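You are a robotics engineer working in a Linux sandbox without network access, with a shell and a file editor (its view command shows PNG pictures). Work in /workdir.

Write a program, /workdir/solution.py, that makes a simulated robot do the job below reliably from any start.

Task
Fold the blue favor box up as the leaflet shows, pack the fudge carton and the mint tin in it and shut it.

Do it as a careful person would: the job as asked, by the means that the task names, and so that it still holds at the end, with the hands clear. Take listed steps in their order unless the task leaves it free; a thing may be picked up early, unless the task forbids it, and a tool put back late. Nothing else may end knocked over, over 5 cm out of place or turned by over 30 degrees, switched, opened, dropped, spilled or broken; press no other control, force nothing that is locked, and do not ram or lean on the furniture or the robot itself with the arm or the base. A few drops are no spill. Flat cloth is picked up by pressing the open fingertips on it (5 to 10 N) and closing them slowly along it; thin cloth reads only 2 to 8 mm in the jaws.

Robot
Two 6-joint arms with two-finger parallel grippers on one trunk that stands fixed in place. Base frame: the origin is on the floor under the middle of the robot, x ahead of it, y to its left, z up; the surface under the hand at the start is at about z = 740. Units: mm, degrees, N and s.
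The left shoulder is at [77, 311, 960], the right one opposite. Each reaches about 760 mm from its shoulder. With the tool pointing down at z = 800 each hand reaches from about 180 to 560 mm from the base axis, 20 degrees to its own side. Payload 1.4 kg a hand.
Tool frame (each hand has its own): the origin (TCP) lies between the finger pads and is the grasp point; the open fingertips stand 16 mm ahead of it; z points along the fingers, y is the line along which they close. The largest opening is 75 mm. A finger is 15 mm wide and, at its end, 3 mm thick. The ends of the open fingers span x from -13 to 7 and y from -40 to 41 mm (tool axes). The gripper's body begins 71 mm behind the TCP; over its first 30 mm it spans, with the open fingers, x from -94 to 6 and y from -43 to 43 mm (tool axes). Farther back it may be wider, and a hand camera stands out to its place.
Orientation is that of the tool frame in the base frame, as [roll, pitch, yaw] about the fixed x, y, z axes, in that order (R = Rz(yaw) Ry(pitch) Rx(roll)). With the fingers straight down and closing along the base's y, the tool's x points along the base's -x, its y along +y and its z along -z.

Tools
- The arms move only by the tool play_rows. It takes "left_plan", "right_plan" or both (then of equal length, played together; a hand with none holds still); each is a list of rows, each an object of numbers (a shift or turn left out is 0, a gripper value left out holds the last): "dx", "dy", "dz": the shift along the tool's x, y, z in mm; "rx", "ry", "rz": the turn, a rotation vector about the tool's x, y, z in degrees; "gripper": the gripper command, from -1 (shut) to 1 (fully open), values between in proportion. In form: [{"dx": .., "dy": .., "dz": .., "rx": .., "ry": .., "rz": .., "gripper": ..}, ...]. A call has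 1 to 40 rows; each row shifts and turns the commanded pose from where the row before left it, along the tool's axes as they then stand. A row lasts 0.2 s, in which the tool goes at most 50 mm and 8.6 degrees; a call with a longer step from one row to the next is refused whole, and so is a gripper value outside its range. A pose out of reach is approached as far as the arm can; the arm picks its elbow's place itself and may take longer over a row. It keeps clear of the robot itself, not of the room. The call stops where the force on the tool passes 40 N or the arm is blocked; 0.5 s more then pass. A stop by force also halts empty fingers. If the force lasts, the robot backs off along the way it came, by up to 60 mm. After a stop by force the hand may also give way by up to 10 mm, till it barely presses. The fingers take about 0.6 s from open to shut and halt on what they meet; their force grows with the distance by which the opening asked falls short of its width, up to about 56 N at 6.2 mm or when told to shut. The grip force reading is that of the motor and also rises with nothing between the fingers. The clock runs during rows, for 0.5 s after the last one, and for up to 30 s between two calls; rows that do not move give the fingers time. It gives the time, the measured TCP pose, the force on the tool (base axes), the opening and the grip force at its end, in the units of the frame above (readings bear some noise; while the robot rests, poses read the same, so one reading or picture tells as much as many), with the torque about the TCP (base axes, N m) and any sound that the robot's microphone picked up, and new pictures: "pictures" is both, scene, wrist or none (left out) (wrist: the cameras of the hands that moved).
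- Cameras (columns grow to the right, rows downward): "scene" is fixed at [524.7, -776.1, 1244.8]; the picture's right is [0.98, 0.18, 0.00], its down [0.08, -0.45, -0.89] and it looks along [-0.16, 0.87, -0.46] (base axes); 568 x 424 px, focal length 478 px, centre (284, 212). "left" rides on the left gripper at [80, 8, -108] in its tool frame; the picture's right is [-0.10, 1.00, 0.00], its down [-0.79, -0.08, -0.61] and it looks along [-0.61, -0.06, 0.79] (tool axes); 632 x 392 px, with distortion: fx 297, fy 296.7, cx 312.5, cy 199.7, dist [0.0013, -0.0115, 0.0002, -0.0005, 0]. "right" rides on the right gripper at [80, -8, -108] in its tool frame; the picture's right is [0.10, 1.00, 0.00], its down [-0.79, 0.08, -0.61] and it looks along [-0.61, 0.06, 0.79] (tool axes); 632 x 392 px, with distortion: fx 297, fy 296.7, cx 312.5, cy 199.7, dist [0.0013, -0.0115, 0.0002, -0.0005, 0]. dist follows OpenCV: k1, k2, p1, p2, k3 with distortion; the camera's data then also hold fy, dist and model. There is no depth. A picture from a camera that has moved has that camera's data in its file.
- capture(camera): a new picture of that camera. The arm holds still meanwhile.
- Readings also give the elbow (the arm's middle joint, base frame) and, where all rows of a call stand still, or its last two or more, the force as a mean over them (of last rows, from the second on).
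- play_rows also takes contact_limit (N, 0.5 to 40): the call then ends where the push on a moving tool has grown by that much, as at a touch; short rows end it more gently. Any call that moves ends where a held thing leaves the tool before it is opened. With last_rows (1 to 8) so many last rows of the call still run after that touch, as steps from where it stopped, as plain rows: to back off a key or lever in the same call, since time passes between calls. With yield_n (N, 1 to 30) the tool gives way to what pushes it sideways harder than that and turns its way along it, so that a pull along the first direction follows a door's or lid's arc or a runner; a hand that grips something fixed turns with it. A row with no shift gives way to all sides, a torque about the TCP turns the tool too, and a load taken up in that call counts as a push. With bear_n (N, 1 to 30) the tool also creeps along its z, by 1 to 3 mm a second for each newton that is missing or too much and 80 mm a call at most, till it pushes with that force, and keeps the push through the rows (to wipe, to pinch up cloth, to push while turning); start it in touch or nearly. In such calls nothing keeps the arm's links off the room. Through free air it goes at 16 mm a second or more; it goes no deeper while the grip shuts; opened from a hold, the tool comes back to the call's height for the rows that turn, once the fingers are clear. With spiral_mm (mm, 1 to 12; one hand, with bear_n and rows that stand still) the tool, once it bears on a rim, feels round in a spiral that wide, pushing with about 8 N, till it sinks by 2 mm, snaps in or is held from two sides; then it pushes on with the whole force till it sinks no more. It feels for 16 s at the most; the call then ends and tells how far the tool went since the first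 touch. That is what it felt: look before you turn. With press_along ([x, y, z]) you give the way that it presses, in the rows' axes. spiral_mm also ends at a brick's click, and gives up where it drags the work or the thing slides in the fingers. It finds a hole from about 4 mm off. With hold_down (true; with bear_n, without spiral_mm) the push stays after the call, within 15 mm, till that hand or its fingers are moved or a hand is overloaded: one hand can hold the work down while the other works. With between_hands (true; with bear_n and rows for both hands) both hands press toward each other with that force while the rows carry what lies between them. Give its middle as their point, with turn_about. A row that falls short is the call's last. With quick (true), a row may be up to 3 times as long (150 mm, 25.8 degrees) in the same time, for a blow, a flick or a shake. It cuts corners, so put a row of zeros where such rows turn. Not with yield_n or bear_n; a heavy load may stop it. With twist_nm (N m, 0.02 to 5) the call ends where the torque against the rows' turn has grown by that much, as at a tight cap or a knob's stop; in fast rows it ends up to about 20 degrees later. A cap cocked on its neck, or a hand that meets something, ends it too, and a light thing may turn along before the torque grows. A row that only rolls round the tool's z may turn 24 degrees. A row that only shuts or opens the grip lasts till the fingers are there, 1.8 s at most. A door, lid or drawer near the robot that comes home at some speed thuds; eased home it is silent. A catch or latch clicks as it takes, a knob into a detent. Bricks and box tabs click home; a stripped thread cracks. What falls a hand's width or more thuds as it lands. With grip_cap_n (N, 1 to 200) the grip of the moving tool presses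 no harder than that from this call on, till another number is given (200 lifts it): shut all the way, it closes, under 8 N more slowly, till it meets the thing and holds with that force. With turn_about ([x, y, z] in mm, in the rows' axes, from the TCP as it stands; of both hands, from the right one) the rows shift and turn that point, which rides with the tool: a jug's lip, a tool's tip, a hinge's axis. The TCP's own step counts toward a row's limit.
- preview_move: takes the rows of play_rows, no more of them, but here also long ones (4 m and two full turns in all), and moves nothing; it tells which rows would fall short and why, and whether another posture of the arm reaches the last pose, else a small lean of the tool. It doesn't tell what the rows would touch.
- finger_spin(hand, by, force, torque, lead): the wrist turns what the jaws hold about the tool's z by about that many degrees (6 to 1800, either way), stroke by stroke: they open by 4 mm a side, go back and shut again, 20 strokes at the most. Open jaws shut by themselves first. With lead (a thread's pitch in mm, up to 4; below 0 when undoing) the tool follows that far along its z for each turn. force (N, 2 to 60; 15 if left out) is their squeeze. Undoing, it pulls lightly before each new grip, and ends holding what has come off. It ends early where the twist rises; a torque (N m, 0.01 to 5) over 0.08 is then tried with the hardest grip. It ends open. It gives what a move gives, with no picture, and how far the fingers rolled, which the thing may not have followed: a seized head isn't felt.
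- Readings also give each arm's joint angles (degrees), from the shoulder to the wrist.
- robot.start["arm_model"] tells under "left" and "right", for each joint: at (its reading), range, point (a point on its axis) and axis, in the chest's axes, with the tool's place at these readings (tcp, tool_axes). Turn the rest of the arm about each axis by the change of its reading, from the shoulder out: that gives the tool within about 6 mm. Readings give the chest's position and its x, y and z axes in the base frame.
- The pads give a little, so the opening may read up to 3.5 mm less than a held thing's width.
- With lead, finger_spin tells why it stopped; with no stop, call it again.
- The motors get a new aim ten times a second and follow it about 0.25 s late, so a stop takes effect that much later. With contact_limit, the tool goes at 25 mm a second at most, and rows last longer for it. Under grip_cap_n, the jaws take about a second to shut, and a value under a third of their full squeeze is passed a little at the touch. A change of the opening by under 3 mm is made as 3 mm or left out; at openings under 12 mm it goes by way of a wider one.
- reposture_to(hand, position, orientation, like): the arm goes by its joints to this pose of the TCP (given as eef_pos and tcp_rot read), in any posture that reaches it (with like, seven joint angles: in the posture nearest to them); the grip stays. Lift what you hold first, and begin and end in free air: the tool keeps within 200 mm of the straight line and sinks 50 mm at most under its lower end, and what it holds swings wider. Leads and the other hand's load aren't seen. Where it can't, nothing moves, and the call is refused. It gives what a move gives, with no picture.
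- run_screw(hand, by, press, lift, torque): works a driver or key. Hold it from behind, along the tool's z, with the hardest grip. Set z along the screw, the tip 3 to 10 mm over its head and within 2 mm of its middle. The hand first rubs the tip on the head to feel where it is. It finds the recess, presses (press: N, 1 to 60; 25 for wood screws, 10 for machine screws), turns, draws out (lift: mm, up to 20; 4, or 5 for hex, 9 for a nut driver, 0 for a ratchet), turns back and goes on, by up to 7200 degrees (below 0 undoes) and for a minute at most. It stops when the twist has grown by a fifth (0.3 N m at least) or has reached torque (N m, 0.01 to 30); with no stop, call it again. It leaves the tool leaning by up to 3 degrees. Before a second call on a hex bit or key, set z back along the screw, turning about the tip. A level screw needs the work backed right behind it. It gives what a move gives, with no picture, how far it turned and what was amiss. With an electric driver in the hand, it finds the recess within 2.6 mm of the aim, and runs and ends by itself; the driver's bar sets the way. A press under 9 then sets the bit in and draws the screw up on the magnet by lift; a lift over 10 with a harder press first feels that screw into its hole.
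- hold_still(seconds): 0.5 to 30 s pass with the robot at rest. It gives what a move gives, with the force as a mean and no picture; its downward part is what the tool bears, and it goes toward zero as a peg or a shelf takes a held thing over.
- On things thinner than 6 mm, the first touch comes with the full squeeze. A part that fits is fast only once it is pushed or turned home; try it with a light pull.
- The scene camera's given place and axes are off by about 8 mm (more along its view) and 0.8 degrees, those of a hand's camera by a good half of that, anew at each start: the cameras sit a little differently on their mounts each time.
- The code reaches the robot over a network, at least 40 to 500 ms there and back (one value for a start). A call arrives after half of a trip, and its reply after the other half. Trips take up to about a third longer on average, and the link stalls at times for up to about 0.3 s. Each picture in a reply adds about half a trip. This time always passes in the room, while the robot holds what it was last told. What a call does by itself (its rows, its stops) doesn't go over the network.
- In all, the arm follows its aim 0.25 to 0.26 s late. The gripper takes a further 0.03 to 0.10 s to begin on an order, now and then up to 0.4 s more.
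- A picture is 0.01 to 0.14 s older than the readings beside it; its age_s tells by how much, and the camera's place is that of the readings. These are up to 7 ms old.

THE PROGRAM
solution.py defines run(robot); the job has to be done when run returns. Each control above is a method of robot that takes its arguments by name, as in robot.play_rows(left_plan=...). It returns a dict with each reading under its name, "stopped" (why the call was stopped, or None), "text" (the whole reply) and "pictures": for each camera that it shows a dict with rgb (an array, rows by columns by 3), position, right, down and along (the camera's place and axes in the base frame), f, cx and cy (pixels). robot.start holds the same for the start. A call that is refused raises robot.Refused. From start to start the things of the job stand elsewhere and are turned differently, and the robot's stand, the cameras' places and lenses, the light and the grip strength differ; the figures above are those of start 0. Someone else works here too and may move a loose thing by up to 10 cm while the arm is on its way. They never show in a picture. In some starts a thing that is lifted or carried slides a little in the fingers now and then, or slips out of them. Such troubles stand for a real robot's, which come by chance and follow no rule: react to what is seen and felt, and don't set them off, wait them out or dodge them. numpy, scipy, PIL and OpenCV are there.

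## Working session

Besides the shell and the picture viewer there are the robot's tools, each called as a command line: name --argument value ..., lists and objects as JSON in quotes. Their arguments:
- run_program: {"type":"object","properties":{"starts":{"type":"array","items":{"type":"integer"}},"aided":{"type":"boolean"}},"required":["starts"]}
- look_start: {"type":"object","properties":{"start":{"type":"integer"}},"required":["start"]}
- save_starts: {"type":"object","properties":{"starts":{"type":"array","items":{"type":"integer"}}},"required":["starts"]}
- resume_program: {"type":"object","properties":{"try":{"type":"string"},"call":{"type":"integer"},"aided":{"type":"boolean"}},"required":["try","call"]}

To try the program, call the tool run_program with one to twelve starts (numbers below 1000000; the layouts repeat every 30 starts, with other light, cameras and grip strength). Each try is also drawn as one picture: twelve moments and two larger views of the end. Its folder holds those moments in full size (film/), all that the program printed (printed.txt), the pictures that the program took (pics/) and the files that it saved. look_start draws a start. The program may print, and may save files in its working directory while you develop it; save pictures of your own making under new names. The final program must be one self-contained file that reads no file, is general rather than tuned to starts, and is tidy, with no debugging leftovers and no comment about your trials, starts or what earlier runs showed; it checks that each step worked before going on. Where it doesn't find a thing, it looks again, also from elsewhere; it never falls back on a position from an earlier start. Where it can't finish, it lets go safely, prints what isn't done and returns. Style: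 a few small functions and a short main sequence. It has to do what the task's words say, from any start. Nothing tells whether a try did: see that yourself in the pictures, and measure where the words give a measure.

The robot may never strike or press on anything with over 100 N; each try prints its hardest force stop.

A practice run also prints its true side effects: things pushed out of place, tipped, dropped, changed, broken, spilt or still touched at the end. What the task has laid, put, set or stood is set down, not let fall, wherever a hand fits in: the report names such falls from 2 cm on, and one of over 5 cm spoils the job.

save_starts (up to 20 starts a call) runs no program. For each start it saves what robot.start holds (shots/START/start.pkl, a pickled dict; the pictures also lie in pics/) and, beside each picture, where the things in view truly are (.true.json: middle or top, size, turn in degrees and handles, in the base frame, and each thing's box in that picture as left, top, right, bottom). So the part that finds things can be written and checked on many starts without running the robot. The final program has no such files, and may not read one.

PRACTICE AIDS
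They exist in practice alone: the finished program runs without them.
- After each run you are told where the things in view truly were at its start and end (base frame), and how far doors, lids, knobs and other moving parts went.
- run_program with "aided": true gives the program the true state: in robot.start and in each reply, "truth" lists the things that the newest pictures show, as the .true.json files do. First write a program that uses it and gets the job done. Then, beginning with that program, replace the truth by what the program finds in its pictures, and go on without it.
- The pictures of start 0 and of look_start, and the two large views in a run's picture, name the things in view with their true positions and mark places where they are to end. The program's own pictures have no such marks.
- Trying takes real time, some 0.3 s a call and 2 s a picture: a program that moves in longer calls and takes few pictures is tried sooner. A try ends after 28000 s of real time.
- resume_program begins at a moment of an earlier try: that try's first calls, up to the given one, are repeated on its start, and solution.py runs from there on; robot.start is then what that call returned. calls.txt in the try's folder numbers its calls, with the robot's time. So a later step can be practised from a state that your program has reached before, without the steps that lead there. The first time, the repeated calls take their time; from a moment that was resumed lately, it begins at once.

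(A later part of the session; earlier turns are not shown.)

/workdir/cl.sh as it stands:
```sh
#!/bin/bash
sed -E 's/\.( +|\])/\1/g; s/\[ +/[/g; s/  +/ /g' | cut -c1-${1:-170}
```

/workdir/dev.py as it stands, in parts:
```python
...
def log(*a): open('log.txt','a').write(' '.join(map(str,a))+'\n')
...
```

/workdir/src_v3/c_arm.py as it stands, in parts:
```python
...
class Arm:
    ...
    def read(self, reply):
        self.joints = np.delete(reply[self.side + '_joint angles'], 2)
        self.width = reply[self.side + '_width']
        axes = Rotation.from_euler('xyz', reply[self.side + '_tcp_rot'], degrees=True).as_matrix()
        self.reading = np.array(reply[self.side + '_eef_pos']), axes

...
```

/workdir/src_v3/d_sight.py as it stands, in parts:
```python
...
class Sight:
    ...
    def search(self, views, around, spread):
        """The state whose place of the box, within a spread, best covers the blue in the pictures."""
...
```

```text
truly, at the start (base frame, mm): blue favor box middle [451.0, -55.0, 741.0], turned 96.0 degrees; fudge carton middle [336.0, 266.0, 749.0], turned -107.0 degrees; blue favor box inside top [449.0, -55.0, 743.0], turned 96.0 degrees; mint tin middle [498.0, -258.0, 749.0], turned 154.0 degrees; blue favor box right back ear middle [353.0, 48.0, 741.0], turned to 0.0 degrees (shut 90.0, open 0.0); blue favor box right lid wing middle [270.0, 28.0, 741.0], turned to 0.0 degrees (shut 90.0, open 0.0); blue favor box right side middle [440.0, 56.0, 741.0], turned to -0.0 degrees (shut 90.0, open 0.0); blue favor box back wall middle [364.0, -64.0, 741.0], turned to -0.0 degrees (shut 90.0, open 0.0); blue favor box lid middle [282.0, -72.0, 741.0], turned to -0.0 degrees (shut 90.0, open 0.0); blue favor box right front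 ear middle [527.0, 65.0, 741.0], turned to -0.0 degrees (shut 90.0, open 0.0); blue favor box lid flap middle [205.0, -79.0, 741.0], turned to -0.0 degrees (shut 90.0, open 0.0); blue favor box front wall middle [538.0, -47.0, 741.0], turned to -0.0 degrees (shut 90.0, open 0.0); blue favor box left lid wing middle [289.0, -172.0, 741.0], turned to 0.0 degrees (shut 90.0, open 0.0); blue favor box wall top middle [566.0, -44.0, 741.0], turned to -0.0 degrees (shut 90.0, open 0.0); blue favor box left back ear middle [375.0, -175.0, 741.0], turned to 0.0 degrees (shut 90.0, open 0.0); blue favor box inner wall middle [595.0, -41.0, 741.0], turned to -0.0 degrees (shut 90.0, open 0.0)
truly, at the end (base frame, mm): blue favor box wall top middle [357.0, 100.0, 793.0], turned to 84.5 degrees (shut 90.0, open 0.0); blue favor box front wall middle [356.0, 103.0, 767.0], turned to 89.5 degrees (shut 90.0, open 0.0); blue favor box inner wall middle [357.0, 96.0, 768.0], turned to 94.8 degrees (shut 90.0, open 0.0); blue favor box lid flap middle [358.0, 92.0, 769.0], turned to 85.8 degrees (shut 90.0, open 0.0); blue favor box back wall middle [371.0, -20.0, 767.0], turned to 87.6 degrees (shut 90.0, open 0.0); blue favor box lid middle [365.0, 35.0, 791.0], turned to 93.8 degrees (shut 90.0, open 0.0); blue favor box left side middle [450.0, 52.0, 767.0], turned to 89.5 degrees (shut 90.0, open 0.0); blue favor box right lid wing middle [284.0, 27.0, 772.0], turned to 91.9 degrees (shut 90.0, open 0.0); blue favor box right side middle [278.0, 31.0, 767.0], turned to 89.5 degrees (shut 90.0, open 0.0); leaflet middle [795.0, -102.0, 873.0], turned -93.0 degrees
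truly, parts that move: blue favor box right back ear turns from 90 (shut) to 0 (open) degrees: 0 at the start, -67.6 to 149.2 on the way, 89.4 at the end; blue favor box right lid wing turns from 90 (shut) to 0 (open) degrees: 0 at the start, 0 to 156 on the way, 91.9 at the end; blue favor box right side turns from 90 (shut) to 0 (open) degrees: -0 at the start, -0 to 157.5 on the way, 89.5 at the end; blue favor box back wall turns from 90 (shut) to 0 (open) degrees: -0 at the start, -0.9 to 90.5 on the way, 87.6 at the end; blue favor box lid turns from 90 (shut) to 0 (open) degrees: -0 at the start, -0.1 to 93.9 on the way, 93.8 at the end; blue favor box right front ear turns from 90 (shut) to 0 (open) degrees: -0 at the start, -64 to 151.6 on the way, 89.6 at the end; blue favor box lid flap turns from 90 (shut) to 0 (open) degrees: -0 at the start, -0 to 104.7 on the way, 85.8 at the end; blue favor box front wall turns from 90 (shut) to 0 (open) degrees: -0 at the start, -0.4 to 90.5 on the way, 89.5 at the end
Trouble while trying to set the mint tin aside: the mint tin is not in the right hand
Trouble while trying to fold the right back ear: a hand could not follow its path
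Trouble while trying to fold the right back ear: a hand could not follow its path
Trouble while trying to fold the right back ear: a hand could not follow its path
Trouble while trying to fold the right back ear: a hand could not follow its path
Trouble while trying to fold the right back ear: a hand could not follow its path
The box is folded, packed and shut.

start 335: the program ran to its end; ended at 1339 s after 578 calls; force stops 0; side effects: none; picture: runs/138_start335/film.png
truly, at the start (base frame, mm): blue favor box middle [384.0, 19.0, 741.0], turned 122.0 degrees; fudge carton middle [478.0, 235.0, 749.0], turned -137.0 degrees; blue favor box inside top [383.0, 18.0, 743.0], turned 122.0 degrees; mint tin middle [273.0, -281.0, 749.0], turned 9.0 degrees; blue favor box left lid wing middle [291.0, -157.0, 741.0], turned to 0.0 degrees (shut 90.0, open 0.0); blue favor box left back ear middle [370.0, -122.0, 741.0], turned to 0.0 degrees (shut 90.0, open 0.0); blue favor box lid middle [241.0, -70.0, 741.0], turned to 0.0 degrees (shut 90.0, open 0.0); blue favor box back wall middle [310.0, -27.0, 741.0], turned to -0.0 degrees (shut 90.0, open 0.0); blue favor box lid flap middle [175.0, -111.0, 741.0], turned to -0.0 degrees (shut 90.0, open 0.0); blue favor box left side middle [444.0, -76.0, 741.0], turned to -0.0 degrees (shut 90.0, open 0.0); blue favor box right lid wing middle [185.0, 14.0, 741.0], turned to 0.0 degrees (shut 90.0, open 0.0); blue favor box right back ear middle [251.0, 68.0, 741.0], turned to 0.0 degrees (shut 90.0, open 0.0); blue favor box left front ear middle [518.0, -30.0, 741.0], turned to -0.0 degrees (shut 90.0, open 0.0); blue favor box right side middle [325.0, 114.0, 741.0], turned to -0.0 degrees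 (shut 90.0, open 0.0); blue favor box front wall middle [458.0, 65.0, 741.0], turned to -0.0 degrees (shut 90.0, open 0.0); blue favor box wall top middle [483.0, 81.0, 741.0], turned to -0.0 degrees (shut 90.0, open 0.0)
truly, at the end (base frame, mm): blue favor box wall top middle [347.0, 106.0, 793.0], turned to 85.5 degrees (shut 90.0, open 0.0); blue favor box front wall middle [347.0, 109.0, 767.0], turned to 89.5 degrees (shut 90.0, open 0.0); blue favor box inner wall middle [347.0, 102.0, 768.0], turned to 93.8 degrees (shut 90.0, open 0.0); blue favor box lid flap middle [348.0, 98.0, 768.0], turned to 85.6 degrees (shut 90.0, open 0.0); blue favor box back wall middle [362.0, -15.0, 767.0], turned to 87.6 degrees (shut 90.0, open 0.0); blue favor box lid middle [355.0, 41.0, 791.0], turned to 94.0 degrees (shut 90.0, open 0.0); blue favor box left lid wing middle [436.0, 53.0, 772.0], turned to 90.7 degrees (shut 90.0, open 0.0); blue favor box left side middle [439.0, 58.0, 767.0], turned to 91.1 degrees (shut 90.0, open 0.0); blue favor box right lid wing middle [273.0, 33.0, 772.0], turned to 90.6 degrees (shut 90.0, open 0.0); blue favor box right side middle [268.0, 37.0, 767.0], turned to 89.8 degrees (shut 90.0, open 0.0); leaflet middle [729.0, -188.0, 873.0], turned -94.0 degrees
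truly, parts that move: blue favor box left lid wing turns from 90 (shut) to 0 (open) degrees: 0 at the start, 0 to 153.7 on the way, 90.7 at the end; blue favor box left back ear turns from 90 (shut) to 0 (open) degrees: 0 at the start, -50 to 148.2 on the way, 89.5 at the end; blue favor box lid turns from 90 (shut) to 0 (open) degrees: 0 at the start, -0.2 to 94 on the way, 94 at the end; blue favor box back wall turns from 90 (shut) to 0 (open) degrees: -0 at the start, -3.1 to 90.5 on the way, 87.6 at the end; blue favor box lid flap turns from 90 (shut) to 0 (open) degrees: -0 at the start, -0 to 104.4 on the way, 85.6 at the end; blue favor box left side turns from 90 (shut) to 0 (open) degrees: -0 at the start, -0 to 152.4 on the way, 91.1 at the end; blue favor box right lid wing turns from 90 (shut) to 0 (open) degrees: 0 at the start, 0 to 153.7 on the way, 90.6 at the end; blue favor box right back ear turns from 90 (shut) to 0 (open) degrees: 0 at the start, -66.8 to 150.4 on the way, 89.5 at the end
The box is folded, packed and shut.

start 337: the program ran to its end; ended at 1312 s after 582 calls; force stops 0; side effects: none; picture: runs/138_start337/film.png
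truly, at the start (base frame, mm): blue favor box middle [454.0, -202.0, 741.0], turned 29.0 degrees; fudge carton middle [454.0, 192.0, 749.0], turned -73.0 degrees; blue favor box inside top [454.0, -200.0, 743.0], turned 29.0 degrees; mint tin middle [511.0, -424.0, 749.0], turned 154.0 degrees; blue favor box lid flap middle [335.0, 14.0, 741.0], turned to 0.0 degrees (shut 90.0, open 0.0); blue favor box lid middle [372.0, -54.0, 741.0], turned to -0.0 degrees (shut 90.0, open 0.0); blue favor box left lid wing middle [283.0, -100.0, 741.0], turned to 0.0 degrees (shut 90.0, open 0.0); blue favor box right lid wing middle [459.0, -3.0, 741.0], turned to 0.0 degrees (shut 90.0, open 0.0); blue favor box back wall middle [412.0, -126.0, 741.0], turned to -0.0 degrees (shut 90.0, open 0.0); blue favor box left back ear middle [314.0, -180.0, 741.0], turned to 0.0 degrees (shut 90.0, open 0.0); blue favor box right back ear middle [510.0, -72.0, 741.0], turned to 0.0 degrees (shut 90.0, open 0.0); blue favor box left side middle [356.0, -256.0, 741.0], turned to -0.0 degrees (shut 90.0, open 0.0); blue favor box left front ear middle [399.0, -333.0, 741.0], turned to -0.0 degrees (shut 90.0, open 0.0); blue favor box right side middle [552.0, -147.0, 741.0], turned to -0.0 degrees (shut 90.0, open 0.0); blue favor box front wall middle [497.0, -278.0, 741.0], turned to -0.0 degrees (shut 90.0, open 0.0)
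truly, at the end (base frame, mm): blue favor box wall top middle [357.0, 111.0, 793.0], turned to 85.1 degrees (shut 90.0, open 0.0); blue favor box front wall middle [356.0, 114.0, 767.0], turned to 89.5 degrees (shut 90.0, open 0.0); blue favor box inner wall middle [357.0, 107.0, 768.0], turned to 94.1 degrees (shut 90.0, open 0.0); blue favor box back wall middle [375.0, -9.0, 767.0], turned to 87.6 degrees (shut 90.0, open 0.0); blue favor box lid flap middle [358.0, 103.0, 769.0], turned to 86.0 degrees (shut 90.0, open 0.0); blue favor box lid middle [367.0, 46.0, 791.0], turned to 93.7 degrees (shut 90.0, open 0.0); blue favor box left lid wing middle [445.0, 60.0, 773.0], turned to 96.2 degrees (shut 90.0, open 0.0); blue favor box left side middle [451.0, 66.0, 767.0], turned to 91.1 degrees (shut 90.0, open 0.0); blue favor box right lid wing middle [286.0, 36.0, 773.0], turned to 92.0 degrees (shut 90.0, open 0.0); blue favor box right side middle [280.0, 40.0, 767.0], turned to 89.5 degrees (shut 90.0, open 0.0)
truly, parts that move: blue favor box lid flap turns from 90 (shut) to 0 (open) degrees: 0 at the start, 0 to 101.7 on the way, 86 at the end; blue favor box lid turns from 90 (shut) to 0 (open) degrees: -0 at the start, -0.3 to 93.7 on the way, 93.7 at the end; blue favor box left lid wing turns from 90 (shut) to 0 (open) degrees: 0 at the start, 0 to 163 on the way, 96.2 at the end; blue favor box right lid wing turns from 90 (shut) to 0 (open) degrees: 0 at the start, 0 to 156.1 on the way, 92 at the end; blue favor box back wall turns from 90 (shut) to 0 (open) degrees: -0 at the start, -3.1 to 90.5 on the way, 87.6 at the end; blue favor box left back ear turns from 90 (shut) to 0 (open) degrees: 0 at the start, -47.3 to 148.1 on the way, 89.5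 at the end; blue favor box right back ear turns from 90 (shut) to 0 (open) degrees: 0 at the start, -36 to 147.1 on the way, 89.4 at the end; blue favor box left side turns from 90 (shut) to 0 (open) degrees: -0 at the start, -0 to 151.6 on the way, 91.1 at the end
Trouble while trying to fold the lid flap: a hand could not follow its path
The box is folded, packed and shut.

start 338: the program ran to its end; ended at 1712 s after 676 calls; force stops 0; side effects: none; picture: runs/138_start338/film.png
truly, at the start (base frame, mm): blue favor box middle [465.0, 34.0, 741.0], turned -146.0 degrees; fudge carton middle [426.0, 290.0, 749.0], turned 166.0 degrees; blue favor box inside top [466.0, 33.0, 743.0], turned -146.0 degrees; mint tin middle [396.0, -403.0, 749.0], turned -176.0 degrees; blue favor box right front ear middle [324.0, 44.0, 741.0], turned to -0.0 degrees (shut 90.0, open 0.0); blue favor box inner wall middle [385.0, 154.0, 741.0], turned to -0.0 degrees (shut 90.0, open 0.0); blue favor box wall top middle [401.0, 131.0, 741.0], turned to -0.0 degrees (shut 90.0, open 0.0); blue favor box right side middle [372.0, -28.0, 741.0], turned to -0.0 degrees (shut 90.0, open 0.0); blue favor box front wall middle [417.0, 107.0, 741.0], turned to -0.0 degrees (shut 90.0, open 0.0); blue favor box right back ear middle [421.0, -100.0, 741.0], turned to 0.0 degrees (shut 90.0, open 0.0); blue favor box right lid wing middle [478.0, -165.0, 741.0], turned to 0.0 degrees (shut 90.0, open 0.0); blue favor box left front ear middle [510.0, 169.0, 741.0], turned to -0.0 degrees (shut 90.0, open 0.0); blue favor box back wall middle [514.0, -38.0, 741.0], turned to -0.0 degrees (shut 90.0, open 0.0); blue favor box left side middle [558.0, 97.0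, 741.0], turned to -0.0 degrees (shut 90.0, open 0.0); blue favor box lid middle [560.0, -106.0, 741.0], turned to -0.0 degrees (shut 90.0, open 0.0); blue favor box lid flap middle [603.0, -171.0, 741.0], turned to 0.0 degrees (shut 90.0, open 0.0)
truly, at the end (base frame, mm): blue favor box middle [358.0, 50.0, 741.0], turned -171.0 degrees; blue favor box wall top middle [349.0, 108.0, 793.0], turned to 85.1 degrees (shut 90.0, open 0.0); blue favor box front wall middle [349.0, 111.0, 767.0], turned to 89.5 degrees (shut 90.0, open 0.0); blue favor box inner wall middle [350.0, 104.0, 768.0], turned to 94.1 degrees (shut 90.0, open 0.0); blue favor box lid flap middle [350.0, 99.0, 766.0], turned to 84.9 degrees (shut 90.0, open 0.0); blue favor box back wall middle [368.0, -12.0, 767.0], turned to 87.7 degrees (shut 90.0, open 0.0); blue favor box right back ear middle [310.0, -17.0, 767.0], turned to 89.5 degrees (shut 90.0, open 0.0); blue favor box lid middle [359.0, 43.0, 790.0], turned to 94.9 degrees (shut 90.0, open 0.0); blue favor box left lid wing middle [439.0, 58.0, 771.0], turned to 93.6 degrees (shut 90.0, open 0.0); blue favor box left side middle [443.0, 63.0, 767.0], turned to 91.1 degrees (shut 90.0, open 0.0); blue favor box right lid wing middle [279.0, 32.0, 771.0], turned to 92.2 degrees (shut 90.0, open 0.0); blue favor box right side middle [273.0, 36.0, 767.0], turned to 90.1 degrees (shut 90.0, open 0.0); leaflet middle [791.0, -25.0, 873.0], turned -94.0 degrees
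truly, parts that move: blue favor box right front ear turns from 90 (shut) to 0 (open) degrees: -0 at the start, -52.4 to 149.9 on the way, 89.6 at the end; blue favor box inner wall turns from 90 (shut) to 0 (open) degrees: -0 at the start, -1.6 to 110.8 on the way, 94.1 at the end; blue favor box wall top turns from 90 (shut) to 0 (open) degrees: -0 at the start, -0 to 98.4 on the way, 85.1 at the end; blue favor box right side turns from 90 (shut) to 0 (open) degrees: -0 at the start, -0 to 153.1 on the way, 90.1 at the end; blue favor box front wall turns from 90 (shut) to 0 (open) degrees: -0 at the start, -0.1 to 90.5 on the way, 89.5 at the end; blue favor box right back ear turns from 90 (shut) to 0 (open) degrees: 0 at the start, -52.4 to 149.1 on the way, 89.5 at the end; blue favor box right lid wing turns from 90 (shut) to 0 (open) degrees: 0 at the start, 0 to 156.3 on the way, 92.2 at the end; blue favor box left front ear turns from 90 (shut) to 0 (open) degrees: -0 at the start, -43.7 to 150.9 on the way, 89.6 at the end
Trouble while trying to set the fudge carton aside: the fudge carton is not in the left hand
Trouble while trying to fold the front wall, wall top, inner wall: the panel slipped off the finger
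Trouble while trying to fold the left lid wing: the panel slipped off the finger
Trouble while trying to fold the right lid wing: the panel slipped off the finger
Trouble while trying to fold the lid flap: the panel slipped off the finger
The box is folded, packed and shut.

start 339: the program ran to its end; ended at 1396 s after 584 calls; force stops 0; side effects: none; picture: runs/138_start339/film.png
truly, at the start (base frame, mm): blue favor box middle [537.0, 53.0, 741.0], turned 43.0 degrees; fudge carton middle [595.0, 251.0, 749.0], turned -165.0 degrees; blue favor box inside top [536.0, 54.0, 743.0], turned 43.0 degrees; mint tin middle [402.0, -112.0, 749.0], turned 85.0 degrees; blue favor box left lid wing middle [346.0, 109.0, 741.0], turned to 0.0 degrees (shut 90.0, open 0.0); blue favor box left back ear middle [396.0, 39.0, 741.0], turned to 0.0 degrees (shut 90.0, open 0.0); blue favor box left side middle [456.0, -24.0, 741.0], turned to -0.0 degrees (shut 90.0, open 0.0); blue favor box lid flap middle [368.0, 232.0, 741.0], turned to 0.0 degrees (shut 90.0, open 0.0); blue favor box lid middle [421.0, 176.0, 741.0], turned to -0.0 degrees (shut 90.0, open 0.0); blue favor box left front ear middle [516.0, -88.0, 741.0], turned to -0.0 degrees (shut 90.0, open 0.0); blue favor box back wall middle [477.0, 116.0, 741.0], turned to -0.0 degrees (shut 90.0, open 0.0); blue favor box right lid wing middle [492.0, 247.0, 741.0], turned to 0.0 degrees (shut 90.0, open 0.0); blue favor box front wall middle [597.0, -11.0, 741.0], turned to -0.0 degrees (shut 90.0, open 0.0); blue favor box right back ear middle [559.0, 193.0, 741.0], turned to 0.0 degrees (shut 90.0, open 0.0); blue favor box wall top middle [617.0, -32.0, 741.0], turned to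 -0.0 degrees (shut 90.0, open 0.0); blue favor box inner wall middle [636.0, -52.0, 741.0], turned to -0.0 degrees (shut 90.0, open 0.0)
truly, at the end (base frame, mm): blue favor box wall top middle [359.0, 111.0, 793.0], turned to 85.2 degrees (shut 90.0, open 0.0); blue favor box front wall middle [359.0, 115.0, 767.0], turned to 89.5 degrees (shut 90.0, open 0.0); blue favor box inner wall middle [360.0, 108.0, 768.0], turned to 94.0 degrees (shut 90.0, open 0.0); blue favor box lid flap middle [360.0, 103.0, 768.0], turned to 85.8 degrees (shut 90.0, open 0.0); blue favor box back wall middle [375.0, -9.0, 767.0], turned to 87.6 degrees (shut 90.0, open 0.0); blue favor box lid middle [368.0, 46.0, 791.0], turned to 93.9 degrees (shut 90.0, open 0.0); blue favor box left lid wing middle [448.0, 59.0, 772.0], turned to 91.1 degrees (shut 90.0, open 0.0); blue favor box left side middle [452.0, 65.0, 767.0], turned to 91.1 degrees (shut 90.0, open 0.0); blue favor box right lid wing middle [287.0, 38.0, 772.0], turned to 92.7 degrees (shut 90.0, open 0.0); blue favor box right side middle [281.0, 42.0, 767.0], turned to 89.5 degrees (shut 90.0, open 0.0)
truly, parts that move: blue favor box left lid wing turns from 90 (shut) to 0 (open) degrees: 0 at the start, 0 to 153.5 on the way, 91.1 at the end; blue favor box left back ear turns from 90 (shut) to 0 (open) degrees: 0 at the start, -31.6 to 147.9 on the way, 89.5 at the end; blue favor box left side turns from 90 (shut) to 0 (open) degrees: -0 at the start, -0 to 147.7 on the way, 91.1 at the end; blue favor box lid flap turns from 90 (shut) to 0 (open) degrees: 0 at the start, 0 to 105.9 on the way, 85.8 at the end; blue favor box lid turns from 90 (shut) to 0 (open) degrees: -0 at the start, -0.2 to 93.9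 on the way, 93.9 at the end; blue favor box left front ear turns from 90 (shut) to 0 (open) degrees: -0 at the start, -31.7 to 150.4 on the way, 89.6 at the end; blue favor box back wall turns from 90 (shut) to 0 (open) degrees: -0 at the start, -2.6 to 90.5 on the way, 87.6 at the end; blue favor box right lid wing turns from 90 (shut) to 0 (open) degrees: 0 at the start, 0 to 157.4 on the way, 92.7 at the end
The box is folded, packed and shut.

start 340: the program ran to its end; ended at 1607 s after 714 calls; force stops 0; side effects: none; picture: runs/138_start340/film.png
truly, at the start (base frame, mm): blue favor box middle [405.0, -110.0, 741.0], turned -80.0 degrees; fudge carton middle [485.0, 168.0, 749.0], turned -30.0 degrees; blue favor box inside top [407.0, -109.0, 743.0], turned -80.0 degrees; mint tin middle [293.0, -345.0, 749.0], turned -20.0 degrees; blue favor box right front ear middle [339.0, -235.0, 741.0], turned to -0.0 degrees (shut 90.0, open 0.0); blue favor box wall top middle [291.0, -130.0, 741.0], turned to -0.0 degrees (shut 90.0, open 0.0); blue favor box right side middle [425.0, -220.0, 741.0], turned to -0.0 degrees (shut 90.0, open 0.0); blue favor box inner wall middle [263.0, -135.0, 741.0], turned to -0.0 degrees (shut 90.0, open 0.0); blue favor box front wall middle [319.0, -125.0, 741.0], turned to -0.0 degrees (shut 90.0, open 0.0); blue favor box right back ear middle [510.0, -205.0, 741.0], turned to 0.0 degrees (shut 90.0, open 0.0); blue favor box left front ear middle [299.0, -15.0, 741.0], turned to -0.0 degrees (shut 90.0, open 0.0); blue favor box back wall middle [491.0, -94.0, 741.0], turned to -0.0 degrees (shut 90.0, open 0.0); blue favor box left side middle [385.0, 1.0, 741.0], turned to -0.0 degrees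 (shut 90.0, open 0.0); blue favor box right lid wing middle [592.0, -178.0, 741.0], turned to 0.0 degrees (shut 90.0, open 0.0); blue favor box left back ear middle [471.0, 16.0, 741.0], turned to 0.0 degrees (shut 90.0, open 0.0); blue favor box lid middle [572.0, -80.0, 741.0], turned to -0.0 degrees (shut 90.0, open 0.0)
truly, at the end (base frame, mm): blue favor box wall top middle [350.0, 102.0, 793.0], turned to 84.0 degrees (shut 90.0, open 0.0); blue favor box front wall middle [350.0, 106.0, 767.0], turned to 89.5 degrees (shut 90.0, open 0.0); blue favor box inner wall middle [350.0, 98.0, 768.0], turned to 95.2 degrees (shut 90.0, open 0.0); blue favor box lid flap middle [351.0, 94.0, 768.0], turned to 85.6 degrees (shut 90.0, open 0.0); blue favor box back wall middle [365.0, -18.0, 767.0], turned to 87.6 degrees (shut 90.0, open 0.0); blue favor box lid middle [358.0, 37.0, 791.0], turned to 94.2 degrees (shut 90.0, open 0.0); blue favor box left lid wing middle [439.0, 50.0, 772.0], turned to 90.4 degrees (shut 90.0, open 0.0); blue favor box left side middle [443.0, 55.0, 767.0], turned to 91.2 degrees (shut 90.0, open 0.0); blue favor box right lid wing middle [277.0, 29.0, 772.0], turned to 91.7 degrees (shut 90.0, open 0.0); blue favor box right side middle [271.0, 33.0, 767.0], turned to 89.7 degrees (shut 90.0, open 0.0)
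truly, parts that move: blue favor box right front ear turns from 90 (shut) to 0 (open) degrees: -0 at the start, -32.6 to 150.3 on the way, 89.6 at the end; blue favor box wall top turns from 90 (shut) to 0 (open) degrees: -0 at the start, -0 to 98.6 on the way, 84 at the end; blue favor box right side turns from 90 (shut) to 0 (open) degrees: -0 at the start, -0 to 147.9 on the way, 89.7 at the end; blue favor box inner wall turns from 90 (shut) to 0 (open) degrees: -0 at the start, -1.6 to 111.4 on the way, 95.2 at the end; blue favor box front wall turns from 90 (shut) to 0 (open) degrees: -0 at the start, -0.1 to 90.5 on the way, 89.5 at the end; blue favor box right back ear turns from 90 (shut) to 0 (open) degrees: 0 at the start, -32.6 to 149 on the way, 89.5 at the end; blue favor box left front ear turns from 90 (shut) to 0 (open) degrees: -0 at the start, -63.5 to 150.4 on the way, 89.6 at the end; blue favor box back wall turns from 90 (shut) to 0 (open) degrees: -0 at the start, -3.9 to 90.5 on the way, 87.6 at the end
Trouble while trying to fold the left side: the panel slipped off the finger
Trouble while trying to fold the right side: the panel slipped off the finger
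Trouble while trying to fold the front wall, wall top, inner wall: the panel slipped off the finger
Trouble while trying to fold the right lid wing: the panel slipped off the finger
Trouble while trying to fold the lid flap: the panel slipped off the finger
The box is folded, packed and shut.

start 341: the program ran to its end; ended at 1542 s after 669 calls; force stops 0; side effects: none; picture: runs/138_start341/film.png
truly, at the start (base frame, mm): blue favor box middle [434.0, -120.0, 741.0], turned -55.0 degrees; fudge carton middle [482.0, 146.0, 749.0], turned -35.0 degrees; blue favor box inside top [436.0, -119.0, 743.0], turned -55.0 degrees; mint tin middle [303.0, -339.0, 749.0], turned 91.0 degrees; blue favor box inner wall middle [316.0, -203.0, 741.0], turned to -0.0 degrees (shut 90.0, open 0.0); blue favor box wall top middle [339.0, -186.0, 741.0], turned to -0.0 degrees (shut 90.0, open 0.0); blue favor box front wall middle [363.0, -170.0, 741.0], turned to -0.0 degrees (shut 90.0, open 0.0); blue favor box right front ear middle [427.0, -262.0, 741.0], turned to -0.0 degrees (shut 90.0, open 0.0); blue favor box left front ear middle [298.0, -78.0, 741.0], turned to -0.0 degrees (shut 90.0, open 0.0); blue favor box right side middle [499.0, -212.0, 741.0], turned to -0.0 degrees (shut 90.0, open 0.0); blue favor box left side middle [370.0, -28.0, 741.0], turned to -0.0 degrees (shut 90.0, open 0.0); blue favor box back wall middle [506.0, -70.0, 741.0], turned to -0.0 degrees (shut 90.0, open 0.0); blue favor box right back ear middle [570.0, -162.0, 741.0], turned to 0.0 degrees (shut 90.0, open 0.0); blue favor box left back ear middle [441.0, 22.0, 741.0], turned to 0.0 degrees (shut 90.0, open 0.0); blue favor box lid middle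 [573.0, -23.0, 741.0], turned to -0.0 degrees (shut 90.0, open 0.0); blue favor box right lid wing middle [633.0, -104.0, 741.0], turned to 0.0 degrees (shut 90.0, open 0.0)
truly, at the end (base frame, mm): blue favor box wall top middle [366.0, 105.0, 793.0], turned to 84.3 degrees (shut 90.0, open 0.0); blue favor box front wall middle [366.0, 108.0, 767.0], turned to 89.5 degrees (shut 90.0, open 0.0); blue favor box inner wall middle [367.0, 101.0, 768.0], turned to 94.9 degrees (shut 90.0, open 0.0); blue favor box lid flap middle [367.0, 96.0, 768.0], turned to 85.7 degrees (shut 90.0, open 0.0); blue favor box back wall middle [382.0, -16.0, 767.0], turned to 87.6 degrees (shut 90.0, open 0.0); blue favor box lid middle [375.0, 40.0, 791.0], turned to 94.0 degrees (shut 90.0, open 0.0); blue favor box left lid wing middle [455.0, 53.0, 772.0], turned to 91.8 degrees (shut 90.0, open 0.0); blue favor box left side middle [459.0, 58.0, 767.0], turned to 90.8 degrees (shut 90.0, open 0.0); blue favor box right lid wing middle [294.0, 31.0, 772.0], turned to 91.2 degrees (shut 90.0, open 0.0); blue favor box right side middle [288.0, 35.0, 767.0], turned to 89.9 degrees (shut 90.0, open 0.0); leaflet middle [814.0, -216.0, 873.0], turned -102.0 degrees
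truly, parts that move: blue favor box inner wall turns from 90 (shut) to 0 (open) degrees: -0 at the start, -1.6 to 110.8 on the way, 94.9 at the end; blue favor box wall top turns from 90 (shut) to 0 (open) degrees: -0 at the start, -0 to 98.5 on the way, 84.3 at the end; blue favor box front wall turns from 90 (shut) to 0 (open) degrees: -0 at the start, -0.1 to 90.5 on the way, 89.5 at the end; blue favor box right front ear turns from 90 (shut) to 0 (open) degrees: -0 at the start, -28.8 to 150 on the way, 89.6 at the end; blue favor box left front ear turns from 90 (shut) to 0 (open) degrees: -0 at the start, -35.6 to 150.8 on the way, 89.6 at the end; blue favor box right side turns from 90 (shut) to 0 (open) degrees: -0 at the start, -0 to 147 on the way, 89.9 at the end; blue favor box left side turns from 90 (shut) to 0 (open) degrees: -0 at the start, -0 to 148.6 on the way, 90.8 at the end; blue favor box back wall turns from 90 (shut) to 0 (open) degrees: -0 at the start, -4.5 to 90.5 on the way, 87.6 at the end
Trouble while trying to fold the left side: the panel slipped off the finger
Trouble while trying to fold the right side: the panel slipped off the finger
Trouble while trying to fold the front wall, wall top, inner wall: the panel slipped off the finger
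The box is folded, packed and shut.

start 342: the program ran to its end; ended at 1455 s after 635 calls; force stops 0; side effects: none; picture: runs/138_start342/film.png
truly, at the start (base frame, mm): blue favor box middle [319.0, -27.0, 741.0], turned -84.0 degrees; fudge carton middle [300.0, 165.0, 749.0], turned -170.0 degrees; blue favor box inside top [321.0, -26.0, 743.0], turned -84.0 degrees; mint tin middle [465.0, -220.0, 749.0], turned -120.0 degrees; blue favor box left side middle [307.0, 85.0, 741.0], turned to -0.0 degrees (shut 90.0, open 0.0); blue favor box right side middle [332.0, -138.0, 741.0], turned to -0.0 degrees (shut 90.0, open 0.0); blue favor box right back ear middle [418.0, -128.0, 741.0], turned to 0.0 degrees (shut 90.0, open 0.0); blue favor box left back ear middle [393.0, 94.0, 741.0], turned to 0.0 degrees (shut 90.0, open 0.0); blue favor box left front ear middle [220.0, 75.0, 741.0], turned to -0.0 degrees (shut 90.0, open 0.0); blue favor box right front ear middle [245.0, -148.0, 741.0], turned to -0.0 degrees (shut 90.0, open 0.0); blue favor box back wall middle [406.0, -17.0, 741.0], turned to -0.0 degrees (shut 90.0, open 0.0); blue favor box front wall middle [233.0, -37.0, 741.0], turned to -0.0 degrees (shut 90.0, open 0.0); blue favor box right lid wing middle [502.0, -107.0, 741.0], turned to 0.0 degrees (shut 90.0, open 0.0); blue favor box left lid wing middle [479.0, 93.0, 741.0], turned to 0.0 degrees (shut 90.0, open 0.0); blue favor box lid middle [487.0, -8.0, 741.0], turned to -0.0 degrees (shut 90.0, open 0.0); blue favor box lid flap middle [564.0, 1.0, 741.0], turned to -0.0 degrees (shut 90.0, open 0.0)
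truly, at the end (base frame, mm): blue favor box middle [355.0, 42.0, 741.0], turned -172.0 degrees; blue favor box wall top middle [347.0, 100.0, 793.0], turned to 88.2 degrees (shut 90.0, open 0.0); blue favor box front wall middle [347.0, 103.0, 767.0], turned to 89.4 degrees (shut 90.0, open 0.0); blue favor box inner wall middle [348.0, 96.0, 768.0], turned to 91.0 degrees (shut 90.0, open 0.0); blue favor box lid flap middle [348.0, 92.0, 769.0], turned to 86.0 degrees (shut 90.0, open 0.0); blue favor box back wall middle [363.0, -20.0, 767.0], turned to 87.6 degrees (shut 90.0, open 0.0); blue favor box lid middle [356.0, 35.0, 791.0], turned to 93.7 degrees (shut 90.0, open 0.0); blue favor box left lid wing middle [436.0, 48.0, 772.0], turned to 92.3 degrees (shut 90.0, open 0.0); blue favor box left side middle [440.0, 53.0, 767.0], turned to 91.0 degrees (shut 90.0, open 0.0); blue favor box right lid wing middle [275.0, 26.0, 773.0], turned to 91.9 degrees (shut 90.0, open 0.0); blue favor box right side middle [269.0, 30.0, 767.0], turned to 89.5 degrees (shut 90.0, open 0.0); leaflet middle [786.0, -155.0, 873.0], turned -88.0 degrees
truly, parts that move: blue favor box left side turns from 90 (shut) to 0 (open) degrees: -0 at the start, -0 to 148 on the way, 91 at the end; blue favor box right side turns from 90 (shut) to 0 (open) degrees: -0 at the start, -0 to 156.8 on the way, 89.5 at the end; blue favor box right back ear turns from 90 (shut) to 0 (open) degrees: 0 at the start, -65 to 148.4 on the way, 89.4 at the end; blue favor box left back ear turns from 90 (shut) to 0 (open) degrees: 0 at the start, -33 to 148.1 on the way, 89.5 at the end; blue favor box left front ear turns from 90 (shut) to 0 (open) degrees: -0 at the start, -33 to 151.6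 on the way, 89.6 at the end; blue favor box right front ear turns from 90 (shut) to 0 (open) degrees: -0 at the start, -63 to 149.7 on the way, 89.6 at the end; blue favor box back wall turns from 90 (shut) to 0 (open) degrees: -0 at the start, -3.1 to 90.5 on the way, 87.6 at the end; blue favor box front wall turns from 90 (shut) to 0 (open) degrees: -0 at the start, -0.1 to 90.6 on the way, 89.4 at the end
Trouble while trying to fold the front wall, wall top, inner wall: the panel slipped off the finger
Trouble while trying to fold the lid flap: the panel slipped off the finger
The box is folded, packed and shut.

start 349: the program ran to its end; ended at 1353 s after 611 calls; force stops 0; side effects: none; picture: runs/138_start349/film.png
truly, at the start (base frame, mm): blue favor box middle [423.0, 166.0, 741.0], turned -88.0 degrees; fudge carton middle [405.0, 365.0, 749.0], turned -106.0 degrees; blue favor box inside top [425.0, 167.0, 743.0], turned -88.0 degrees; mint tin middle [509.0, -180.0, 749.0], turned -142.0 degrees; blue favor box left front ear middle [332.0, 276.0, 741.0], turned to -0.0 degrees (shut 90.0, open 0.0); blue favor box front wall middle [336.0, 164.0, 741.0], turned to -0.0 degrees (shut 90.0, open 0.0); blue favor box wall top middle [307.0, 163.0, 741.0], turned to -0.0 degrees (shut 90.0, open 0.0); blue favor box inner wall middle [279.0, 162.0, 741.0], turned to -0.0 degrees (shut 90.0, open 0.0); blue favor box left side middle [420.0, 279.0, 741.0], turned to -0.0 degrees (shut 90.0, open 0.0); blue favor box right front ear middle [339.0, 52.0, 741.0], turned to -0.0 degrees (shut 90.0, open 0.0); blue favor box left back ear middle [506.0, 281.0, 741.0], turned to 0.0 degrees (shut 90.0, open 0.0); blue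 favor box back wall middle [510.0, 169.0, 741.0], turned to -0.0 degrees (shut 90.0, open 0.0); blue favor box right side middle [427.0, 54.0, 741.0], turned to -0.0 degrees (shut 90.0, open 0.0); blue favor box right back ear middle [514.0, 57.0, 741.0], turned to 0.0 degrees (shut 90.0, open 0.0); blue favor box left lid wing middle [592.0, 273.0, 741.0], turned to 0.0 degrees (shut 90.0, open 0.0); blue favor box lid middle [592.0, 172.0, 741.0], turned to -0.0 degrees (shut 90.0, open 0.0)
truly, at the end (base frame, mm): blue favor box wall top middle [380.0, 106.0, 793.0], turned to 86.7 degrees (shut 90.0, open 0.0); blue favor box front wall middle [379.0, 110.0, 767.0], turned to 89.4 degrees (shut 90.0, open 0.0); blue favor box inner wall middle [381.0, 103.0, 768.0], turned to 92.5 degrees (shut 90.0, open 0.0); blue favor box lid flap middle [381.0, 98.0, 769.0], turned to 86.1 degrees (shut 90.0, open 0.0); blue favor box back wall middle [400.0, -13.0, 767.0], turned to 87.6 degrees (shut 90.0, open 0.0); blue favor box lid middle [391.0, 42.0, 791.0], turned to 93.6 degrees (shut 90.0, open 0.0); blue favor box left side middle [475.0, 63.0, 767.0], turned to 89.5 degrees (shut 90.0, open 0.0); blue favor box right lid wing middle [311.0, 31.0, 773.0], turned to 95.6 degrees (shut 90.0, open 0.0); blue favor box right side middle [304.0, 34.0, 767.0], turned to 89.5 degrees (shut 90.0, open 0.0)
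truly, parts that move: blue favor box left front ear turns from 90 (shut) to 0 (open) degrees: -0 at the start, -34.3 to 149.2 on the way, 89.6 at the end; blue favor box front wall turns from 90 (shut) to 0 (open) degrees: -0 at the start, -0.3 to 90.6 on the way, 89.4 at the end; blue favor box wall top turns from 90 (shut) to 0 (open) degrees: -0 at the start, -0 to 98.6 on the way, 86.7 at the end; blue favor box inner wall turns from 90 (shut) to 0 (open) degrees: -0 at the start, -0.2 to 111.3 on the way, 92.5 at the end; blue favor box left side turns from 90 (shut) to 0 (open) degrees: -0 at the start, -0 to 148.3 on the way, 89.5 at the end; blue favor box right front ear turns from 90 (shut) to 0 (open) degrees: -0 at the start, -62.1 to 151.4 on the way, 89.6 at the end; blue favor box left back ear turns from 90 (shut) to 0 (open) degrees: 0 at the start, -34.2 to 138.6 on the way, 89.4 at the end; blue favor box back wall turns from 90 (shut) to 0 (open) degrees: -0 at the start, -7.5 to 90.5 on the way, 87.6 at the end
The box is folded, packed and shut.
```

```bash
cd /workdir; cat > nips.py <<'EOF'
import glob,re,sys
from collections import Counter
C=Counter()
for f in sorted(sum((glob.glob(f'runs/{r}_*/log.txt') for r in sys.argv[2:]),[])):
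    L=open(f).read().splitlines(); step=None; i=0; nips=0
    num=lambda s:[int(float(v)) for v in s.split()]
    for i,l in enumerate(L):
        if l.startswith('== '): step=int(l.split()[1])
        if ' hold:6' in l: first=True
        if ' meet:5' in l:
            j=i+1; M=[]; P=[]
            while j<len(L) and ('meet:11' in L[j]): M.append(num(re.search(r'\[([^\]]*)\]',L[j])[1])); j+=1
            while j<len(L) and ('lift:' in L[j] or '!' in L[j]):
                if 'lift:' in L[j]: P.append(num(re.search(r'\[([^\]]*)\]',L[j])[1]))
                j+=1
            slip=j<len(L) and 'slipped' in L[j]
            isnip=("'nip:" in L[j]) if slip else (j<len(L) and ('meet:4' in L[j] or 'meet l' in L[j] or 'meet r' in L[j]))
            if not M: continue
            C[('nip' if isnip else 'under',len(M),slip)]+=1
            if slip and sys.argv[1]=='v': print(f[5:-8],step,'nip' if isnip else 'under',[m[1:] for m in M],'->',[p[1:] for p in P])
print(sorted(C.items()))
EOF
python3 nips.py v 137 138
```

```text
Traceback (most recent call last):
  File "/workdir/nips.py", line 14, in <module>
    if 'lift:' in L[j]: P.append(num(re.search(r'\[([^\]]*)\]',L[j])[1]))
                                 ~~~^^^^^^^^^^^^^^^^^^^^^^^^^^^^^^^^^^^^
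  File "/workdir/nips.py", line 6, in <lambda>
    num=lambda s:[int(float(v)) for v in s.split()]
                      ~~~~~^^^
ValueError: could not convert string to float: "'step:1336',"
```

```bash
cd /workdir; awk '/^== 10/,/^== 11/' runs/138_start334/log.txt | grep -vE "hold:[35]" | ./cl.sh 250 | sed -E "s/out of reach, approached as far as the arm can//" | head -24; grep -A1 "out of reach" runs/138_start337/log.txt | ./cl.sh 280; grep TROUBLE runs/138_start337/log.txt
```

```text
== 10 fold the right back ear call 318 t 721
 #320 step lr ok 0.84 [360 88 88] err [-1 1 1] wt=46/80 iw=47/99 rbe=-37/-37 2s
 #323 carry l ok 0.79 [360 89 88] err [-1 2 1] wt=46/80 iw=47/99 1s
 #332 bring lr ok 0.81 [341 81 90] err [-1 1 1] wt=46/80 iw=47/99 1s
 #334 hold rl ok 0.68 [342 81 90] err [-0 1 1] fw=98/90 wt=44/80 iw=44/99 1s
 336 hold:6 r[-3 203 -3] d[-3 3 -7] w0 F[-1 -1 16] 
 #338 fold_ear l ok 0.85 [342 82 90] err [-0 2 1] fw=98/90 wt=44/80 iw=44/99 1s
 ! ("left hand : row 2 (row 2: the arm would meet the robot's body; short by 9.0 mm and 0.0 degrees)", [('left', [63.5, 33.4, 0.0, 97.5, 46.4, 87.9, -0.7], [63.4, 38.5, 99.6, 39.7, 86.9, 0.8]),
 ('right', [12.0, 33.8, 0.0, 127.8, 6.6, 56.6, 19.6], [11.9, 37.2, 129.4, 6.0, 64.1, 17.6])])
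 TROUBLE #339 a hand could not follow its path ['step:1336', 'fold_ear:1071', '_move:1411', 'move:603', 'play:594']
 ! ("left hand : row 1 (row 1: the arm would meet the robot's body; short by 13.0 mm and 1.0 degrees)", [('left', [63.5, 33.5, 0.0, 97.5, 46.2, 87.9, -0.5], [62.5, 24.5, 83.0, 67.4, 87.0, -1.4]),
 ('right', [12.0, 33.7, 0.0, 127.7, 6.2, 54.0, 20.0], [12.0, 33.8, 127.8, 6.6, 56.5, 19.6])])
 #347 step lr ok 0.85 [342 80 90] err [1 1 1] wt=45/80 iw=45/99 rbe=-37/-37 2s
 #349 hold rl ok 0.67 [342 81 90] err [1 2 1] fw=99/90 wt=44/80 iw=43/99 1s
 351 hold:6 r[-2 203 -3] d[-2 3 -7] w0 F[0 1 15] 
 #353 fold_ear l ok 0.85 [342 81 90] err [1 2 1] fw=99/90 wt=44/80 iw=43/99 1s
 ! ("left hand : row 2 (row 2: the arm would meet the robot's body; short by 8.0 mm and 0.0 degrees)", [('left', [63.6, 33.9, 0.0, 96.7, 46.3, 87.9, -0.3], [63.4, 38.7, 99.4, 39.8, 86.8, 0.8]),
 ('right', [12.1, 34.0, 0.0, 127.6, 6.8, 56.4, 19.9], [12.1, 37.3, 129.3, 6.1, 64.0, 18.7])])
 TROUBLE #354 a hand could not follow its path ['step:1336', 'fold_ear:1071', '_move:1411', 'move:603', 'play:594']
 ! ("left hand : row 1 (row 1: the arm would meet the robot's body; short by 12.0 mm and 1.0 degrees)", [('left', [63.6, 34.2, 0.0, 96.7, 46.2, 88.0, -0.2], [62.6, 25.0, 82.2, 67.3, 87.0, -1.0]),
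 ('right', [12.1, 33.9, 0.0, 127.4, 6.5, 53.7, 20.5], [12.1, 34.0, 127.6, 6.8, 56.4, 19.9])])
 ! stop stopped in row 2 (left hand): the arm was blocked (arm near the robot's body); the commanded pose is now the measured one
 #362 step lr ok 0.84 [342 80 90] err [1 1 1] wt=45/80 iw=45/99 rbe=-37/-37 2s
 #364 hold rl ok 0.68 [341 80 90] err [0 1 1] fw=97/90 wt=43/80 iw=42/99 1s
 ! ("left hand out of reach, approached as far as the arm can: row 1 (row 1: the arm can't take that pose from this posture; short by 0.0 mm and 4.0 degrees)", [('left', [37.6, 28.6, 0.0, 116.0, 37.0, 89.4, 110.1], [38.2, 26.9, 115.9, 35.1, 89.0, 111.1]),
 ('right', [-5.9, 3.9, 0.0, 117.8, 54.1, 90.1, -4.1], [-6.3, 2.7, 118.0, 53.9, 91.0, -3.8])])
  TROUBLE #412 a hand could not follow its path ['step:1335', 'bring:924', 'carry:911', 'grip:613', 'play:594']
```

```bash
cd /workdir && ls && wc -l src/*.py && cat build.sh && cat nips.py
```

```text
an.sh
body.py
build.sh
cal0.py
cal1.py
cl.sh
clean_v1.py
clean_v2.py
clean_v3.py
core.py
cov.py
cover.py
cover2.py
d1.py
d2.py
d3.py
d4.py
d5.py
dev.py
dev0.py
dry.py
dry2.py
e1.py
edge0.py
ends.py
fit0.py
h_shut_old.py
kc.py
kin.py
lg.sh
lg2.sh
lg3.sh
lib0.py
lib1.py
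lib2.py
mk.sh
mont.py
nips.py
pics
runs
shots
sm.sh
solution.py
src
src_v1
src_v2
src_v3
start0
steps.py
sub.py
t.py
t10.py
t11.py
t12.py
t13.py
t14.py
t15.py
t16.py
t17.py
t18.py
t19.py
t2.py
t20.py
t21.py
t22.py
t23.py
t3.py
t4.py
t5.py
t6.py
t7.py
t8.py
t9.py
tf.py
tf2.py
tm.py
tm2.py
tr.py
ts.py
tsc.py
tv.py
v
   67 src/a_base.py
   90 src/b_card.py
  141 src/c_arm.py
  249 src/d_sight.py
  149 src/e_rig.py
  230 src/f_prep.py
  258 src/g_fold.py
  133 src/h_shut.py
   56 src/i_main.py
 1373 total
#!/bin/bash
# build.sh 'python settings' [run step [as step]]
cd /workdir; cat src/*.py dev.py > solution.py; echo "$1" >> solution.py
if [ -n "$2" ]; then f=$(ls runs/$2*/mark_$3.pkl); echo "RESUME=list(pickle.loads(base64.b64decode('$(base64 -w0 $f)'))); RESUME[0]=${4:-$3}" >> solution.py
python3 - <<PY
import pickle
exec(open('tr.py').read().split("if __name__")[0])
m=pickle.load(open('$f','rb')); print('resume','$(dirname $f)',m[1])
if 'gains' not in m[2][0]:
    st=pickle.load(open('shots/%s/start.pkl'%'$(dirname $f)'.split('start')[1],'rb')); open('solution.py','a').write('GAINS=%r\n'%{s:Arm(st,s).gains.tolist() for s in SIDES})
else: open('solution.py','a').write("GAINS=dict(left=0,right=0)\n")
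PY
fi
python3 -c "exec(open('solution.py').read())"
import glob,re,sys
from collections import Counter
C=Counter()
for f in sorted(sum((glob.glob(f'runs/{r}_*/log.txt') for r in sys.argv[2:]),[])):
    L=open(f).read().splitlines(); step=None; i=0; nips=0
    num=lambda s:[int(float(v)) for v in s.split()]
    for i,l in enumerate(L):
        if l.startswith('== '): step=int(l.split()[1])
        if ' hold:6' in l: first=True
        if ' meet:5' in l:
            j=i+1; M=[]; P=[]
            while j<len(L) and ('meet:11' in L[j]): M.append(num(re.search(r'\[([^\]]*)\]',L[j])[1])); j+=1
            while j<len(L) and ('lift:' in L[j] or '!' in L[j]):
                if 'lift:' in L[j]: P.append(num(re.search(r'\[([^\]]*)\]',L[j])[1]))
                j+=1
            slip=j<len(L) and 'slipped' in L[j]
            isnip=("'nip:" in L[j]) if slip else (j<len(L) and ('meet:4' in L[j] or 'meet l' in L[j] or 'meet r' in L[j]))
            if not M: continue
            C[('nip' if isnip else 'under',len(M),slip)]+=1
            if slip and sys.argv[1]=='v': print(f[5:-8],step,'nip' if isnip else 'under',[m[1:] for m in M],'->',[p[1:] for p in P])
print(sorted(C.items()))
```

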